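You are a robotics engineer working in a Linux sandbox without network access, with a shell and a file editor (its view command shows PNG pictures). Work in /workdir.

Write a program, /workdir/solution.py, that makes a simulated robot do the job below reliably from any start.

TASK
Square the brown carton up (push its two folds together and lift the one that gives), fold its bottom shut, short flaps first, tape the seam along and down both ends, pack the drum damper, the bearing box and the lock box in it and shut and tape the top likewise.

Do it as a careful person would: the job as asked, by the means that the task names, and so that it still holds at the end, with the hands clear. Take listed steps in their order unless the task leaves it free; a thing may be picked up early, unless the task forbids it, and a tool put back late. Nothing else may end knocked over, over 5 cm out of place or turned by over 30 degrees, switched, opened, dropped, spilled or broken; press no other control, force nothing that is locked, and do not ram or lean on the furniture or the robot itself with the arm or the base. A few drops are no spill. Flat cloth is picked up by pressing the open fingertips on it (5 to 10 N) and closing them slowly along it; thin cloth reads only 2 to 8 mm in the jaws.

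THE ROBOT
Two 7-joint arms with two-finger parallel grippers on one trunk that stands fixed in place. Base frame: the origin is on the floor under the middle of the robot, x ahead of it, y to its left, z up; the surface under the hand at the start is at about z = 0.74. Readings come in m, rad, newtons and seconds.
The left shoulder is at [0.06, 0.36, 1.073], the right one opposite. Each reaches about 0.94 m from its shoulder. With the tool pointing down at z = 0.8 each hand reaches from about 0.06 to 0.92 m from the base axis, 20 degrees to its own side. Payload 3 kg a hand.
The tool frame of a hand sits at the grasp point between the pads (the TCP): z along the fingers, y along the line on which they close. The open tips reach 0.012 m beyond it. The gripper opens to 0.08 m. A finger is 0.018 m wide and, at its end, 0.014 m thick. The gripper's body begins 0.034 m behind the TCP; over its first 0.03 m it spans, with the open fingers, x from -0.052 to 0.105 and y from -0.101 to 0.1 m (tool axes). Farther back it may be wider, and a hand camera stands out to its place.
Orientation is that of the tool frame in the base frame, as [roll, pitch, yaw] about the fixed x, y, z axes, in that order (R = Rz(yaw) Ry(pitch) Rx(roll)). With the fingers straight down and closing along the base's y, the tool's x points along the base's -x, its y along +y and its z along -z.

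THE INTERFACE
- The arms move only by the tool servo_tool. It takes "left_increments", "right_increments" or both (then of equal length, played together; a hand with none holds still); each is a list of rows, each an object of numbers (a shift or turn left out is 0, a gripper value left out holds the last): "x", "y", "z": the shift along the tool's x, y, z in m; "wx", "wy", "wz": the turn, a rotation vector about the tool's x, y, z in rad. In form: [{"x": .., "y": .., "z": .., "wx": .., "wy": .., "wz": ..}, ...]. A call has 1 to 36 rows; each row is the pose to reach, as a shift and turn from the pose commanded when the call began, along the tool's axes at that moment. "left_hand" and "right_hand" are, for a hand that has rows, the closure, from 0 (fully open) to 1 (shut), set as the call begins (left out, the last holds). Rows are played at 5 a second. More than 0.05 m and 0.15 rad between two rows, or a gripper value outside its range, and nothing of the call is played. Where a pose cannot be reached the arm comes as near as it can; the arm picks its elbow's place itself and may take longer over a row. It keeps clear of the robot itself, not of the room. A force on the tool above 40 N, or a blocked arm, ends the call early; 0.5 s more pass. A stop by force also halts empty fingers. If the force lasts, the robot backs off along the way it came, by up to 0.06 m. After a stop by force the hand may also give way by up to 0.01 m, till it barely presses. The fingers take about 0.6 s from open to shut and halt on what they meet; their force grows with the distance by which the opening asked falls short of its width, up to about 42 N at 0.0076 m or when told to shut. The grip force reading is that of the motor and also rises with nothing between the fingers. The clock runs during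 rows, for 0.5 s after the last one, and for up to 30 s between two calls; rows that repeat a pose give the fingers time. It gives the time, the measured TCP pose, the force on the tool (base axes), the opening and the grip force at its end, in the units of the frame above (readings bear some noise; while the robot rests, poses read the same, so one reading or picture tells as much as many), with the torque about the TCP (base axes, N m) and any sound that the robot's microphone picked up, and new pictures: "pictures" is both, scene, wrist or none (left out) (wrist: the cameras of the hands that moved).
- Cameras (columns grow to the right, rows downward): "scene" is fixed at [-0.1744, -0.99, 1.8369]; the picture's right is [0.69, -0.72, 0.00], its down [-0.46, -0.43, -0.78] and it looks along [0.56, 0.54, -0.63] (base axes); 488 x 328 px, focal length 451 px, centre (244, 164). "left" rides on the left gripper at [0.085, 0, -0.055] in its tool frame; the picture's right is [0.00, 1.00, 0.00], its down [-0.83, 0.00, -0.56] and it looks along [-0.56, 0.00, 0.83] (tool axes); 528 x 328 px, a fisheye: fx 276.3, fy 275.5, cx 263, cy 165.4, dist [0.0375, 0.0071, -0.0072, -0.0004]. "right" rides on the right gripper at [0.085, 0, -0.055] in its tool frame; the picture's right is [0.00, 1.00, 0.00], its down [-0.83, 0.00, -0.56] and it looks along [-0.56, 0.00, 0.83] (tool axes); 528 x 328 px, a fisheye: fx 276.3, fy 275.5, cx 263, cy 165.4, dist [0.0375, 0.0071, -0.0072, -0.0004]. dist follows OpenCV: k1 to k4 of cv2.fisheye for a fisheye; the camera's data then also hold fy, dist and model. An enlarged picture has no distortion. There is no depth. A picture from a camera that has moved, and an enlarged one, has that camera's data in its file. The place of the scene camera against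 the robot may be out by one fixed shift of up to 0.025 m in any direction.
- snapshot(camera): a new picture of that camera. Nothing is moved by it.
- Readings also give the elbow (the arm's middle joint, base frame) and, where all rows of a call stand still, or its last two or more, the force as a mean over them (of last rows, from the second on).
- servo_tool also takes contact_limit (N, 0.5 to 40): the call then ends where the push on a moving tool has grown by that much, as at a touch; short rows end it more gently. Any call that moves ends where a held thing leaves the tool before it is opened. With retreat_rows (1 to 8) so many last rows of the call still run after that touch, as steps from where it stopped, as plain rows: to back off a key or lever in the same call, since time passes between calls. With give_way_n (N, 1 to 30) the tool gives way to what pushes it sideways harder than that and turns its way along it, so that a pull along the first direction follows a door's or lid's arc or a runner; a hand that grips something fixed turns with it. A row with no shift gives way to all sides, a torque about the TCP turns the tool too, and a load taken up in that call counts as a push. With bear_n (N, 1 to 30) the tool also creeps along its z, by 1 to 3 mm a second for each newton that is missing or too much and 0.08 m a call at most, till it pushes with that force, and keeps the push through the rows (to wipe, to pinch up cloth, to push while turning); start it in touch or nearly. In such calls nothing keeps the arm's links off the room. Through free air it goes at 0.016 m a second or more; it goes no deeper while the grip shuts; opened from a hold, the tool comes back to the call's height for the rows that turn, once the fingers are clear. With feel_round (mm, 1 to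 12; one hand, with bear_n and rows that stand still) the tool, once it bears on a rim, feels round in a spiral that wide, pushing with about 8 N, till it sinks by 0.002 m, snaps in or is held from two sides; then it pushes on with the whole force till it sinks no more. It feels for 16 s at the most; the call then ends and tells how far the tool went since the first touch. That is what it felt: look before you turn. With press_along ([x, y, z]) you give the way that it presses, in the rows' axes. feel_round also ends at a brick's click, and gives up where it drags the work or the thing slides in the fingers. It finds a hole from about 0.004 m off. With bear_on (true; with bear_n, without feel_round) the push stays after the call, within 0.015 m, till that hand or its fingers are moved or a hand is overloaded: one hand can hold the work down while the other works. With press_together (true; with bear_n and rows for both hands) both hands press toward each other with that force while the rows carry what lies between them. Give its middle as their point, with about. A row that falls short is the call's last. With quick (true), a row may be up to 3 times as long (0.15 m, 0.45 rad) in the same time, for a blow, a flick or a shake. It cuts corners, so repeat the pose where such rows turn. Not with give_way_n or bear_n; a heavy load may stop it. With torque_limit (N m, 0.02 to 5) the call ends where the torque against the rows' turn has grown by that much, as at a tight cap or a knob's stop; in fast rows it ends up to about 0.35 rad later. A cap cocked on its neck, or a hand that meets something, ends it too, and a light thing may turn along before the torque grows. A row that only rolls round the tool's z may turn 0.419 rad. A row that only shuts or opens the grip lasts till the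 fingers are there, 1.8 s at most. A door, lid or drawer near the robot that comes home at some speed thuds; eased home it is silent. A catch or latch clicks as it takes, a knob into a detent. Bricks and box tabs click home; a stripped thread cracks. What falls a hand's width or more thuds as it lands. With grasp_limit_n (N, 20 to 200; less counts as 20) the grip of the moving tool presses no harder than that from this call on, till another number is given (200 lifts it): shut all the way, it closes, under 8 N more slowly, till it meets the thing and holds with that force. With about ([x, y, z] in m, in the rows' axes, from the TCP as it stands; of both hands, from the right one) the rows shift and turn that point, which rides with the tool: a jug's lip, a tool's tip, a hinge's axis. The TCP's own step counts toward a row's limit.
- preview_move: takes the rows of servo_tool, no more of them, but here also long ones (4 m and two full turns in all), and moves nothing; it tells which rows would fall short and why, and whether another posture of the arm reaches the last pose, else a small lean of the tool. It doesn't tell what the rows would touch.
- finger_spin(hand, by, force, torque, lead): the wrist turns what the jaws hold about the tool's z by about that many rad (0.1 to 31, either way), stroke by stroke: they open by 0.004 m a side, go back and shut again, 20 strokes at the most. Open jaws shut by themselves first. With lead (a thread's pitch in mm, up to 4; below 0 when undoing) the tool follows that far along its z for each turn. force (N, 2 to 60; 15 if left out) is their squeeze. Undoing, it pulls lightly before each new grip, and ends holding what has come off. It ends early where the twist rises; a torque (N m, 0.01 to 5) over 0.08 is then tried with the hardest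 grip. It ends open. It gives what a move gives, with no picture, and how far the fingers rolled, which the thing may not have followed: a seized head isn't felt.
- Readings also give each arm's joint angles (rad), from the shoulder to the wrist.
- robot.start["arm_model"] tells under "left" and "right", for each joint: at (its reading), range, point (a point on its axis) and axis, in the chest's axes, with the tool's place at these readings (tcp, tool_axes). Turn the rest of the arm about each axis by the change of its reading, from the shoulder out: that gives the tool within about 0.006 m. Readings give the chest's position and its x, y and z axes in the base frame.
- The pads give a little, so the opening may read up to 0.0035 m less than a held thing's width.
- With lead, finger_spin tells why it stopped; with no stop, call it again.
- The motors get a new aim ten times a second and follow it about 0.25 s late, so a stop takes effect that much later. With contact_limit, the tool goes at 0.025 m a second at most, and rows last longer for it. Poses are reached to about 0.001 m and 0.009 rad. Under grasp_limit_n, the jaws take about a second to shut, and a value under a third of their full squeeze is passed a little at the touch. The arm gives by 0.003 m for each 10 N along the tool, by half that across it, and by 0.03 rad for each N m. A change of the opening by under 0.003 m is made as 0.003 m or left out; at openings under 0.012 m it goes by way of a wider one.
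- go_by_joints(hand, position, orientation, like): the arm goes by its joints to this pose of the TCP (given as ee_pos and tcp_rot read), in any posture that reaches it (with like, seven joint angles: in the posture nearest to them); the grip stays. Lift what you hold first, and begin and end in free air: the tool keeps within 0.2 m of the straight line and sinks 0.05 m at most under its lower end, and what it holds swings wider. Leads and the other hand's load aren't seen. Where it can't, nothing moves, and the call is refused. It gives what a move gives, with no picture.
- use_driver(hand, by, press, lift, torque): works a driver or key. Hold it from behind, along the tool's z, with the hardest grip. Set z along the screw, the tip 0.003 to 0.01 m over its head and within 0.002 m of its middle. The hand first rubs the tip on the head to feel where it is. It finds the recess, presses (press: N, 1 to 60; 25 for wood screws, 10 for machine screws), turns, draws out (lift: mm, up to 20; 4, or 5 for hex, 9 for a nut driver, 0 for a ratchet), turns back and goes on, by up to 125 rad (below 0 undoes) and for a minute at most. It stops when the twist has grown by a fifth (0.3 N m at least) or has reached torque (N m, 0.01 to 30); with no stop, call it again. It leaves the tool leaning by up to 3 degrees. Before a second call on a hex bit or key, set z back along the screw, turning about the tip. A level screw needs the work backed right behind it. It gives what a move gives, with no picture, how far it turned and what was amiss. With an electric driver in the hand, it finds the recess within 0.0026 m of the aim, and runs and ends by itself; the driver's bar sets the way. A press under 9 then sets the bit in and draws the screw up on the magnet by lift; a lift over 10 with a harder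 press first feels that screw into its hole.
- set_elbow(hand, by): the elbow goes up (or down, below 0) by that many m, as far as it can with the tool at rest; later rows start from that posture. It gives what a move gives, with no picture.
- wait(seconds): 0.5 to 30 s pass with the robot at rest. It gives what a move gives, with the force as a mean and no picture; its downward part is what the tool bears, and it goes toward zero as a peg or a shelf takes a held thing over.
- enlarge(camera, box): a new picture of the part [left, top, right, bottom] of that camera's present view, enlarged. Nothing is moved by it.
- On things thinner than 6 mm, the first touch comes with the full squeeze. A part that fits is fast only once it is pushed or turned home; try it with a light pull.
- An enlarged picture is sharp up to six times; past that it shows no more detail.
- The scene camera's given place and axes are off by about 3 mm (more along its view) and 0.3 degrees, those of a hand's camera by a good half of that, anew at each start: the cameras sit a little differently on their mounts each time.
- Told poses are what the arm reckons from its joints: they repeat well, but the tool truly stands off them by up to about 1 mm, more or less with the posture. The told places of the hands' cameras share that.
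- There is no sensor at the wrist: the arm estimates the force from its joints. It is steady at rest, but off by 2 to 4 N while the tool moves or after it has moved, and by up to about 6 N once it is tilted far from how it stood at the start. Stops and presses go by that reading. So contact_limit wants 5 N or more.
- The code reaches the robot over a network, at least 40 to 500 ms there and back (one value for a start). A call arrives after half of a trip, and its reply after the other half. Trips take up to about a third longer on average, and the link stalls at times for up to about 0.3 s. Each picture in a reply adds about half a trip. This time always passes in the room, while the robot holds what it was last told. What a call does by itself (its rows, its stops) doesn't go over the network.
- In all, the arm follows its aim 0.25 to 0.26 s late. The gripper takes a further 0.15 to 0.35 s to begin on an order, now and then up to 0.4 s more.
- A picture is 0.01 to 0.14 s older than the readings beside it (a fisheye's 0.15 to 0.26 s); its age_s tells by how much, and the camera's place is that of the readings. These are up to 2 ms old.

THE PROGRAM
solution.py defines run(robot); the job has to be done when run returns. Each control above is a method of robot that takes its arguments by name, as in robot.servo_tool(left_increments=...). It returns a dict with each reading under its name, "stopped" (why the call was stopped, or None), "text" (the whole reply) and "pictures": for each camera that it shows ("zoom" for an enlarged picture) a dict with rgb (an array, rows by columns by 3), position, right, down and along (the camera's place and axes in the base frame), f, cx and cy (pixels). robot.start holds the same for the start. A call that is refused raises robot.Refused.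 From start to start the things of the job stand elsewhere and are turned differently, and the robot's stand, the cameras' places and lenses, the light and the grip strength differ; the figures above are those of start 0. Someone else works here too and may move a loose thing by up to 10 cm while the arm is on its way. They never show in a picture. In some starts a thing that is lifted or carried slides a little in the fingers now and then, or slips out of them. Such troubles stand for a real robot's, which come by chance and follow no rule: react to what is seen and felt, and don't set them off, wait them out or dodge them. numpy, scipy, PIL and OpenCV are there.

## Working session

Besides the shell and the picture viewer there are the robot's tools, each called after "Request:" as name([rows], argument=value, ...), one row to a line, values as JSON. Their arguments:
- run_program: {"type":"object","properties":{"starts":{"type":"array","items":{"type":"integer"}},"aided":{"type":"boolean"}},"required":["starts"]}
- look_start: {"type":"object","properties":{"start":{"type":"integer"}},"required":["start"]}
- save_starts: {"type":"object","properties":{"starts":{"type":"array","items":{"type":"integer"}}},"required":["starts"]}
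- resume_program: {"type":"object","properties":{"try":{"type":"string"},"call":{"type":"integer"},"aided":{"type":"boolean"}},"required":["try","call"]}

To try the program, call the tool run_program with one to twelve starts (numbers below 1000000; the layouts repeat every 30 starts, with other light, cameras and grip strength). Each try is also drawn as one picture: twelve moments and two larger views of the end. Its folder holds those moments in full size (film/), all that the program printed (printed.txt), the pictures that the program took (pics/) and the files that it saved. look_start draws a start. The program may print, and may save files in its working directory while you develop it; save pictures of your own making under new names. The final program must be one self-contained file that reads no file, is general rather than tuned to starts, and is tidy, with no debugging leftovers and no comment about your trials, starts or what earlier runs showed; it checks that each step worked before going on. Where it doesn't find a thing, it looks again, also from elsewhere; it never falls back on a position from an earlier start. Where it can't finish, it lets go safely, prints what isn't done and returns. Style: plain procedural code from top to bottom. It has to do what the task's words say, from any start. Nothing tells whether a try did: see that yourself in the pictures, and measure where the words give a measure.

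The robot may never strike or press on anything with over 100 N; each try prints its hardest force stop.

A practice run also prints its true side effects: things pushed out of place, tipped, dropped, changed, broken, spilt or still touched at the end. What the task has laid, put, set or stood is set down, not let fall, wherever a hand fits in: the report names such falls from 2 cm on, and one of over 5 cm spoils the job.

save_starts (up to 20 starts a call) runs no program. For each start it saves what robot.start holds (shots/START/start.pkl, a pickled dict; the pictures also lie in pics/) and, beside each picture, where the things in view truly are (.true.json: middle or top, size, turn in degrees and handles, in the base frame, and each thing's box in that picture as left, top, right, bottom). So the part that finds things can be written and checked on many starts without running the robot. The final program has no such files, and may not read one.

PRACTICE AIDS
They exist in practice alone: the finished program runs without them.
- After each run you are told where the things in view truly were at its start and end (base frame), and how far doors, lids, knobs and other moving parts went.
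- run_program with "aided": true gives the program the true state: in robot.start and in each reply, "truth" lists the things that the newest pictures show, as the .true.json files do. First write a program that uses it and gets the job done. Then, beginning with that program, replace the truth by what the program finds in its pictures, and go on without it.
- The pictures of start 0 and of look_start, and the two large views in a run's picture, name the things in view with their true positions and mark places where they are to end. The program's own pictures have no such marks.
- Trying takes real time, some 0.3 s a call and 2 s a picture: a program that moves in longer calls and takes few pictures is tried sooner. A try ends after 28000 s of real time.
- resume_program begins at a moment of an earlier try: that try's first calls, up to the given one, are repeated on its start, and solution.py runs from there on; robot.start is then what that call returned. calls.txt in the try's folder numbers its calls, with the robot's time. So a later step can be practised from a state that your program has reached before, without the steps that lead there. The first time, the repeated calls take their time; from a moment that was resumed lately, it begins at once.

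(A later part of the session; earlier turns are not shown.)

```bash
cd /workdir && sed -n 1180,1553p solution.py
```

```text
    """Carry the held part over the carton and down till the hand meets the rim. Returns whether it got that low."""
    x, y, heading = BERTHS[part.name]
    for side, height in ((1, 0.17), (-1, 0.06)):
        T = rim() @ pose([x, y * side, -0.03], downward(heading * side, -PACKING_LEAN))
        start = raised(S.aim["left"], T[2, 3] + height - S.aim["left"][2, 3])
        if not move([start] + way_to("left", raised(T, height), start) + [raised(T, 0.06)], step=0.03, rest=1):
            return False
        move(T, step=0.006, rest=1, contact_limit=15)
        middle = at(measured("left") @ inv(S.held.grip), Z * part.size[2] / 2)
        if middle[2] - part.size[2] / 2 < TABLE + 2 * BOARD + 0.043:
            return True
    return False


def pack(name):
    for _ in range(8):
        make_ready(name)
        if not on_spot(0.03, 8):
            slide_open_carton(0)
        if not pick_up("left", name, True):
            continue
        part = S.held.part
        if lower_into_carton(part) and still_held():
            set_jaws("left", part.size[1] + 0.008)
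            S.held = None
        lift_to(rim()[2, 3] + 0.14, ["left"])
        if still_held():
            set_down(part.pose, 0.24)
        check_carton("the carton was upset while it was packed")
        if see_inside(look(), name):
            del S.parts[name]
            return
        search_part(name)
    raise NotDone(f"the {name} could not be packed")


# ---------------------------------------------------------------- taping

# The tool pose in the gun's frame. The hand leans over the handle, so that the heavy nose has no room to sink.
GUN_HOLD = pose(GUN_GRIP, downward(180, -20))


def find_gun():
    """Look for the tape gun until it is seen twice in one place: from close by, else from other places higher up."""
    for attempt in range(6):
        close = viewing("right", S.gun[:3, 3], 180 + np.clip(bearing_of(S.gun[:3, 0]), -30, 30), 0, 0.34)
        for view in (close, pose([0.52 + 0.06 * (attempt % 2), -0.33 - 0.05 * attempt, 1.12], downward(180))):
            travel(right=view, opening={"right": 0.08})
            straighten(["right"])
            seen = see_gun(look(["right"]))
            if seen is not None:
                (distance, angle), S.gun = apart(seen, S.gun), seen
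                if distance < 0.02 and angle < 10:
                    return
                break
    raise NotDone("the tape gun is not to be seen lying on its side")


def grip_gun(grip):
    T = S.gun @ grip
    down = (move(right=way_to("right", raised(T, 0.1)) + [raised(T, 0.04)], opening={"right": 0.048})
            and move(right=T, step=0.01, rest=1, contact_limit=12))
    S.gun_in_hand = down and abs(set_jaws("right", 0) - GUN_HANDLE) < 0.004
    if not S.gun_in_hand:
        release_gun()
    return S.gun_in_hand


def release_gun():
    set_jaws("right", 0.048)
    S.gun_in_hand = False
    lift_to(max(S.aim["right"][2, 3] + 0.05, TABLE + 0.2), ["right"])


def gun_held():
    if S.gun_in_hand and (jaws("right") < GUN_HANDLE - 0.008 or reading("right", "gripper_force") < 5):
        print("The tape gun slipped out of the fingers.")
        S.gun_in_hand = False
    return S.gun_in_hand


def drag_gun():
    """Press the fingertips on the hub of a gun that lies too near the carton to be gripped, and drag it away."""
    there = pose([S.gun_home[0, 3], S.spot[1] - 0.36, TABLE], S.gun[:3, :3])
    start, end = pressing("right", [at(S.gun, GUN_HUB), at(there, GUN_HUB)], 15)
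    travel(right=raised(start, 0.17), opening={"right": 0})
    if move(right=raised(start, 0.01), step=0.02, rest=1, contact_limit=12) and move(right=raised(start, -0.004), step=0.004, rest=2):
        move(right=raised(end, -0.004), step=0.012, rest=1)
        S.gun = there
    lift_to(TABLE + 0.2, ["right"])


def slide_gun_home():
    """Slide a gun that has fallen toward its place, as far as the wrist can turn it."""
    if S.gun[1, 3] > S.spot[1] - 0.28:
        drag_gun()
        return
    for share in (1, 0.75, 0.5, 0.25):
        there = blend(S.gun, S.gun_home, share)
        for grip in (GUN_HOLD, pose(GUN_GRIP, downward(180, 5)), pose(GUN_GRIP, downward(0, 15)), pose(GUN_GRIP, downward(0, -5))):
            turn = heading_of("right", there @ grip) - heading_of("right", S.gun @ grip)
            if in_reach("right", S.gun @ grip) and in_reach("right", there @ grip) and abs(turn) < 181:
                if grip_gun(grip):
                    move(right=[raised(blend(S.gun, there, s), 0.003) @ grip for s in np.linspace(0, 1, 9)] + [there @ grip], step=0.02, rest=1)
                    release_gun()
                    S.gun = there
                return
    raise NotDone("the tape gun lies out of reach")


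def take_gun():
    for _ in range(7):
        find_gun()
        S.gun_home = S.gun if S.gun_home is None else S.gun_home
        distance, angle = apart(S.gun, S.gun_home)
        if distance > 0.12 or angle > 45:
            slide_gun_home()
        elif grip_gun(GUN_HOLD):
            return
    raise NotDone("the tape gun could not be taken")


def put_gun_back():
    """Lay the gun, held flat, where it lay at first, and see to it if it has left the fingers on the way."""
    T = S.gun_home @ pose(GUN_ROLLER) @ S.roller
    there = gun_held() and move(right=[raised(T, 0.035), raised(T, 0.015)], step=0.03, rest=1)
    if gun_held():
        must(there or apart(S.aim["right"], T)[0] < 0.02, "the tape gun could not be carried back")
        move(right=raised(T, -0.001), step=0.002, rest=1, contact_limit=9)
    release_gun()
    for _ in range(5):
        find_gun()
        distance, angle = apart(S.gun, S.gun_home)
        if distance < 0.02 and angle < 12:
            return
        slide_gun_home()
    raise NotDone("the tape gun could not be put back")


def hanging(lean):
    """The gun's axes with its roller down and its handle leaning toward the robot."""
    return rot(Y, -lean) @ np.column_stack([-Z, X, -Y])


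def gun_at(x, z, lean, y=0.0):
    """The tool pose with the roller's axle at x, y, z from the middle of the seam."""
    return S.seam @ pose([x, y, z], hanging(lean)) @ S.roller


def roller_place(T):
    return at(inv(S.seam) @ T @ inv(S.roller), [0, 0, 0])


def by_roller(path):
    """The path with poses put in, so that the gun turns about its roller."""
    frames = [T @ inv(S.roller) for T in [S.aim["right"], *path]]
    return [blend(A, B, s) @ S.roller for A, B in zip(frames, frames[1:]) for s in np.linspace(0, 1, 2 + int(apart(A, B)[1] / 8.5))[1:]]


def beside_carton():
    """Tool poses low over the table, from the gun held flat to its hanging with the roller down."""
    middle, flat, upright = on_table(*rim()[:2, 3]), pose([0.16, -0.33, 0.065]), pose([0.14, -0.23, 0.055], hanging(6))
    return [middle @ raised(blend(flat, upright, s), 0.015 * sin(180 * s)) @ S.roller for s in np.linspace(0, 1, 7)]


def bring_gun():
    """Carry the gun behind the carton's far end. Returns whether it still sits in the hand as it was taken."""
    S.seam, S.roller = rim() @ pose([0, 0, BOARD / 2]), pose(-GUN_ROLLER) @ GUN_HOLD
    lane = beside_carton()
    for path in ([raised(S.aim["right"], 0.035)] + lane + [shifted(lane[-1], Y * 0.23)], [gun_at(0.132, -WALL / 2, 7)]):
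        there = move(right=path, step=0.03, turn=7, rest=2)
        if not gun_held():
            return False
        slid = see_slide(look(["right"])[0])
        S.roller = pose([-slid, 0, 0]) @ S.roller
        if slid or not there:
            return False
    return True


def withdraw_gun():
    """Take the gun off the carton, from wherever the roller is, and hold it flat beside it."""
    x, y, z = roller_place(S.aim["right"])
    if abs(y) < 0.1:
        clear = x + np.clip(x, -0.02, 0.01), z + (0.04 if z > -0.02 else 0.008), np.interp(x, (-0.1, 0.02), (38, 3))
        move(right=by_roller([gun_at(*clear, y)]), step=0.01, turn=5)
        move(right=gun_at(*clear, -0.16), step=0.02)
    if gun_held() and S.aim["right"][2, 2] > -0.6:
        move(right=beside_carton()[::-1], step=0.03, turn=7)


def lay_tape():
    """Roll a strip up the far end, along the seam and down the near end, while the left hand holds the flaps shut.

    On the ends the roller's pressure is told by its lag behind the aim and by the handle prying the jaws open,
    on the seam by the force reading.
    The tape is heard to rip off the roll as it is laid, and to snap where it is cut.
    """
    def lag():
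        return roller_place(measured("right"))[0] - roller_place(S.aim["right"])[0]

    def push():
        return free - reading("right", "contact_force")[0]

    def from_side(z):
        return S.seam @ fingertip([0.02, 0.055, z], downward(90, -45), 1)

    def roll(path, step=0.004):
        go(right=by_roller(path if isinstance(path, list) else [path]), step=step, turn=3.5, rest=2)
        must(gun_held() and jaws("right") < handle + 0.0027, "the roller is caught")
        return S.sounds

    def allow_for_twist(x):
        """Reckon with the gun's nose having sunk in the jaws, and with the roller's aim being at x."""
        S.roller = pose(S.roller[:3, 3], rot(Z, 2800 * (jaws("right") - handle)) @ GUN_HOLD[:3, :3])
        S.seam = S.seam @ pose([roller_place(S.aim["right"])[0] - x, 0, 0])

    leg, handle, slack, weight, start, strip = -WALL / 2, jaws("right"), lag(), reading("right", "contact_force")[2], [], []
    for x in (0.116, 0.113, 0.113, 0.113):
        start += roll(gun_at(x, leg, 7))
        lack = 0.1187 - x - (lag() - slack) - 6 * (jaws("right") - handle)
        S.seam = S.seam @ pose([-np.clip(lack, -0.005, 0.005), 0, 0])
        if x < 0.115 and abs(lack) < 0.0015:
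            break
    for x in (0.11, 0.106, 0.102, 0.098, 0.094):
        start += roll([gun_at(x + 0.002, leg + 0.002, 7), gun_at(x, leg + 0.01, 7)], 0.005)
        if start[-1:] == ["rip"]:
            break
    must(start[-1:] == ["rip"], "the tape does not stick")
    strip += roll(gun_at(x - 0.003, -0.01, 17))
    for z in np.arange(0.008, 0.04, 0.003):
        strip += roll(gun_at(0.112, z, 10))
        if lag() - slack < 0.0025:
            break
    S.roller = pose([0.008 - z, 0, 0]) @ S.roller
    strip += roll([gun_at(0.111, 0.019, 3), gun_at(0.099, 0.019, 3)])
    for x, tries in ((0.099, 6), (0.08, 2), (0.055, 2), (0.02, 1)):
        for _ in range(tries):
            strip += roll(gun_at(x, 0.0115, 3), 0.005)
            lack = 10 - (reading("right", "contact_force")[2] - weight)
            if abs(lack) < 3:
                break
            S.roller = pose([np.clip(lack * 0.00018, -0.002, 0.002), 0, 0]) @ S.roller
    go([shifted(S.aim["left"], [-0.01, 0, 0.025]), shifted(S.aim["left"], [-0.02, 0.08, 0.05])], step=0.02)
    go([S.seam @ pose([-0.07, 0.14, 0.08], downward(150)), S.seam @ pose([-0.02, 0.13, 0.07], downward(95, -10)), from_side(0.02)], opening={"left": 0.064})
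    bear_down(from_side)
    for part in np.split(np.linspace(0, 1, 12), 2):
        strip += roll([gun_at(0.02 - 0.12 * s, 0.0115 - 0.0015 * s, 3 + 32 * s) for s in part], 0.006)
    strip += roll([gun_at(-0.112, 0.011, 40), gun_at(-0.124, 0.007, 48), gun_at(-0.128, -0.003, 54), gun_at(-0.128, -0.012, 60)])
    slack, free = lag(), reading("right", "contact_force")[0]
    for x in (-0.127, *np.arange(-0.124, -0.097, 0.002)):
        strip += roll(gun_at(x, -0.012, 84))
        if "rip" in S.sounds or slack - lag() > 0.0035 or jaws("right") > handle + 0.0007 or push() > 8.5:
            break
    allow_for_twist(-0.12)
    strip += roll(gun_at(-0.1175, leg + 0.016, 84))
    must("snap" not in strip and strip.count("rip") > 7, "the strip broke on the way")
    allow_for_twist(-0.118)
    end = roll(gun_at(-0.1165, leg, 84))
    allow_for_twist(-0.117)
    x, z = -0.121, leg
    end += roll(gun_at(x, z, 84))
    for _ in range(14):
        end += roll(gun_at(x, z, 36), 0.005)
        if end[-1:] == ["snap"]:
            return
        allow_for_twist(x)
        x, z = (x - 0.004, z + 0.006) if push() > 7 else (x + 0.002, z)
    raise NotDone("the blade did not cut the tape")


def check_tape():
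    """Look at the seam from both sides and at both ends of the carton. Returns whether the tape lies all along."""
    pictures = look()
    for hand, end in zip(HANDS, (-1, 1)):
        view = pose(at(rim(), [0.145 * end, 0, 0.07]), downward(90 - 90 * end, 11 * end + 3))
        travel(**{hand: raised(view, 0.05)})
        go(**{hand: view})
        pictures += look([hand])
        stand_by([hand])
    return see_tape(pictures)


def fetch_gun():
    for _ in range(5):
        take_gun()
        if bring_gun():
            return
        withdraw_gun()
        put_gun_back()
    raise NotDone("the tape gun could not be brought to the carton")


def leave_flaps():
    go([raised(S.aim["left"], 0.08), shifted(S.aim["left"], [-0.02, 0.1, 0.15])], step=0.03)


def tape_seam(which):
    """Tape the flaps that the left hand holds shut. A carton that has been pushed off the work spot is first set back on it."""
    S.gun_home, upset = None, f"the carton was upset while its {which} was taped"
    for _ in range(5):
        if not on_spot(0.02, 6):
            leave_flaps()
            check_carton(upset)
            carry_carton([0, 0, 0.01], 0, upset)
            fold_shut(press_short_flaps)
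        holding = S.aim["left"]
        fetch_gun()
        try:
            go(holding, step=0.003, rest=1)
            lay_tape()
            whole = True
        except NotDone as trouble:
            print(f"While taping the {which}: {trouble}.")
            whole = False
        withdraw_gun()
        leave_flaps()
        put_gun_back()
        if min(check_carton(upset).long) > 65 and whole and check_tape():
            S.carton.short, S.carton.long = 90, [90, 90]
            return
        print(f"The {which} needs another strip.")
        fold_shut(press_short_flaps)
    raise NotDone(f"the tape does not hold the {which} shut")


# ---------------------------------------------------------------- the job

def let_go():
    """Put down what is held and take the hands away."""
    back_off()
    try:
        if gun_held():
            withdraw_gun()
            put_gun_back()
        if still_held():
            set_down(S.held.part.pose, 0.24)
    except NotDone as trouble:
        print(f"While letting go: {trouble}.")
    if gun_held() or still_held():
        hand = "right" if gun_held() else S.held.hand
        move(**{hand: raised(S.aim[hand], TABLE - S.aim[hand][2, 3])}, step=0.005, contact_limit=8)
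    move(opening={hand: 0.08 for hand in HANDS}, rest=4)
    lift_to(1.05)


STEPS = (
    ("finding the things", survey),
    ("clearing a place to work on", clear_work_spot),
    ("squaring the carton up", square_up),
    ("standing it bottom up", lambda: carry_carton([0, -0.01, 0], 90, "the carton did not come to stand bottom up")),
    ("folding the bottom shut", shut_bottom),
    ("taping the bottom", lambda: tape_seam("bottom")),
    ("turning the carton upright", turn_upright),
    ("spreading the top flaps", spread_long_flaps),
    ("packing the drum damper", lambda: pack(DAMPER)),
    ("packing the bearing box", lambda: pack(BEARING)),
    ("packing the lock box", lambda: pack(LOCK)),
    ("folding the top shut", lambda: fold_shut(fold_short_flaps)),
    ("taping the top", lambda: tape_seam("top")),
)


def run(robot):
    S.robot, S.reply, S.sounds, S.carton, S.held, S.gun_in_hand = robot, robot.start, [], None, None, False
    S.aim = {hand: measured(hand) for hand in HANDS}
    for number, (_, step) in enumerate(STEPS):
        try:
            step()
        except (NotDone, robot.Refused) as trouble:
            print(f"Stopped: {trouble}. Not done: " + "; ".join(name for name, _ in STEPS[number:]) + ".")
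            let_go()
            return
    print("The carton is packed and taped at the bottom and the top.")
```

```bash
cd /workdir && ls | head -80 && ls -d */ | head -30; find . -name printed.txt -newer final_v3.py 2>/dev/null | sort | tail -40
```

```text
__pycache__
aid.py
brief.sh
dbg.py
e0.txt
e1.py
e1.txt
e10.py
e11.py
e12.py
e13.py
e14.py
e15.py
e16.py
e17.py
e18.py
e19.py
e2.py
e3.py
e4.py
e5.py
e6.py
e7.py
e8.py
e9.py
ev.py
evp.py
fake.py
final_v1.py
final_v2.py
final_v3.py
final_v4.py
gun.py
kin.py
lib.py
m.png
mk.sh
mk2.sh
mk3.py
mk4.py
mkx.py
mont.py
ov.py
p1_base.py
p2_old.py
p2_see.py
p3_job.py
p3_job_047.py
p3_job_048b.py
p3_job_v3.py
pics
plant.py
runs
shots
solution.py
start0
t1.py
t2.py
v
vis.py
x1.py
x2.py
x3.py
x4.py
x5.py
x6.py
x7.py
__pycache__/
pics/
runs/
shots/
start0/
v/
./runs/087_start2024/printed.txt
./runs/087_start2025/printed.txt
./runs/087_start2026/printed.txt
./runs/087_start2027/printed.txt
./runs/087_start2028/printed.txt
./runs/087_start2029/printed.txt
./runs/087_start2030/printed.txt
./runs/087_start2031/printed.txt
./runs/087_start2032/printed.txt
./runs/087_start2033/printed.txt
./runs/088_start2029/printed.txt
./runs/089_start2029/printed.txt
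./runs/090_start2034/printed.txt
./runs/090_start2035/printed.txt
./runs/090_start2036/printed.txt
./runs/090_start2037/printed.txt
./runs/090_start2038/printed.txt
./runs/090_start2039/printed.txt
./runs/090_start2040/printed.txt
./runs/090_start2041/printed.txt
./runs/090_start2042/printed.txt
./runs/090_start2043/printed.txt
./runs/090_start2044/printed.txt
./runs/090_start2045/printed.txt
./runs/091_start2046/printed.txt
./runs/091_start2047/printed.txt
./runs/091_start2048/printed.txt
./runs/091_start2049/printed.txt
./runs/091_start2050/printed.txt
./runs/091_start2051/printed.txt
./runs/091_start2052/printed.txt
./runs/091_start2053/printed.txt
./runs/091_start2054/printed.txt
./runs/091_start2055/printed.txt
./runs/091_start2056/printed.txt
./runs/091_start2057/printed.txt
./runs/092_start2048/printed.txt
./runs/092_start2051/printed.txt
./runs/092_start2056/printed.txt
./runs/092_start2057/printed.txt
```

```bash
cd /workdir && for d in runs/090_* runs/091_*; do echo "== $d"; cat $d/printed.txt | cut -c1-220; done; ls runs/091_start2057
```

```text
== runs/090_start2034
The lock box slipped out of the fingers.
The tape gun slipped out of the fingers.
The carton is packed and taped at the bottom and the top.
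== runs/090_start2035
The carton is packed and taped at the bottom and the top.
== runs/090_start2036
The carton is packed and taped at the bottom and the top.
== runs/090_start2037
The carton is packed and taped at the bottom and the top.
== runs/090_start2038
The bottom needs another strip.
The carton is packed and taped at the bottom and the top.
== runs/090_start2039
The carton is packed and taped at the bottom and the top.
== runs/090_start2040
The fingers missed the bearing box.
The tape gun slipped out of the fingers.
The tape gun slipped out of the fingers.
The carton is packed and taped at the bottom and the top.
== runs/090_start2041
The lock box slipped out of the fingers.
The carton is packed and taped at the bottom and the top.
== runs/090_start2042
The tape gun slipped out of the fingers.
The carton is packed and taped at the bottom and the top.
== runs/090_start2043
The carton is packed and taped at the bottom and the top.
== runs/090_start2044
The carton is packed and taped at the bottom and the top.
== runs/090_start2045
The carton is packed and taped at the bottom and the top.
== runs/091_start2046
The carton is packed and taped at the bottom and the top.
== runs/091_start2047
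The lock box slipped out of the fingers.
The carton is packed and taped at the bottom and the top.
== runs/091_start2048
The bottom needs another strip.
The tape gun slipped out of the fingers.
The carton is packed and taped at the bottom and the top.
== runs/091_start2049
The tape gun slipped out of the fingers.
The carton is packed and taped at the bottom and the top.
== runs/091_start2050
The carton is packed and taped at the bottom and the top.
== runs/091_start2051
The bottom needs another strip.
The carton is packed and taped at the bottom and the top.
== runs/091_start2052
The fingers missed the lock box.
The carton is packed and taped at the bottom and the top.
== runs/091_start2053
The carton is packed and taped at the bottom and the top.
== runs/091_start2054
The carton is packed and taped at the bottom and the top.
== runs/091_start2055
The carton is packed and taped at the bottom and the top.
== runs/091_start2056
The bottom needs another strip.
The carton is packed and taped at the bottom and the top.
== runs/091_start2057
The bottom needs another strip.
The carton is packed and taped at the bottom and the top.
calls.txt
film
film.png
pics
printed.txt
solution.py
```

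```bash
cd /workdir && cmp solution.py runs/091_start2057/solution.py && cmp solution.py runs/090_start2034/solution.py && echo "solution.py is the tested file"
```

```text
solution.py is the tested file
```

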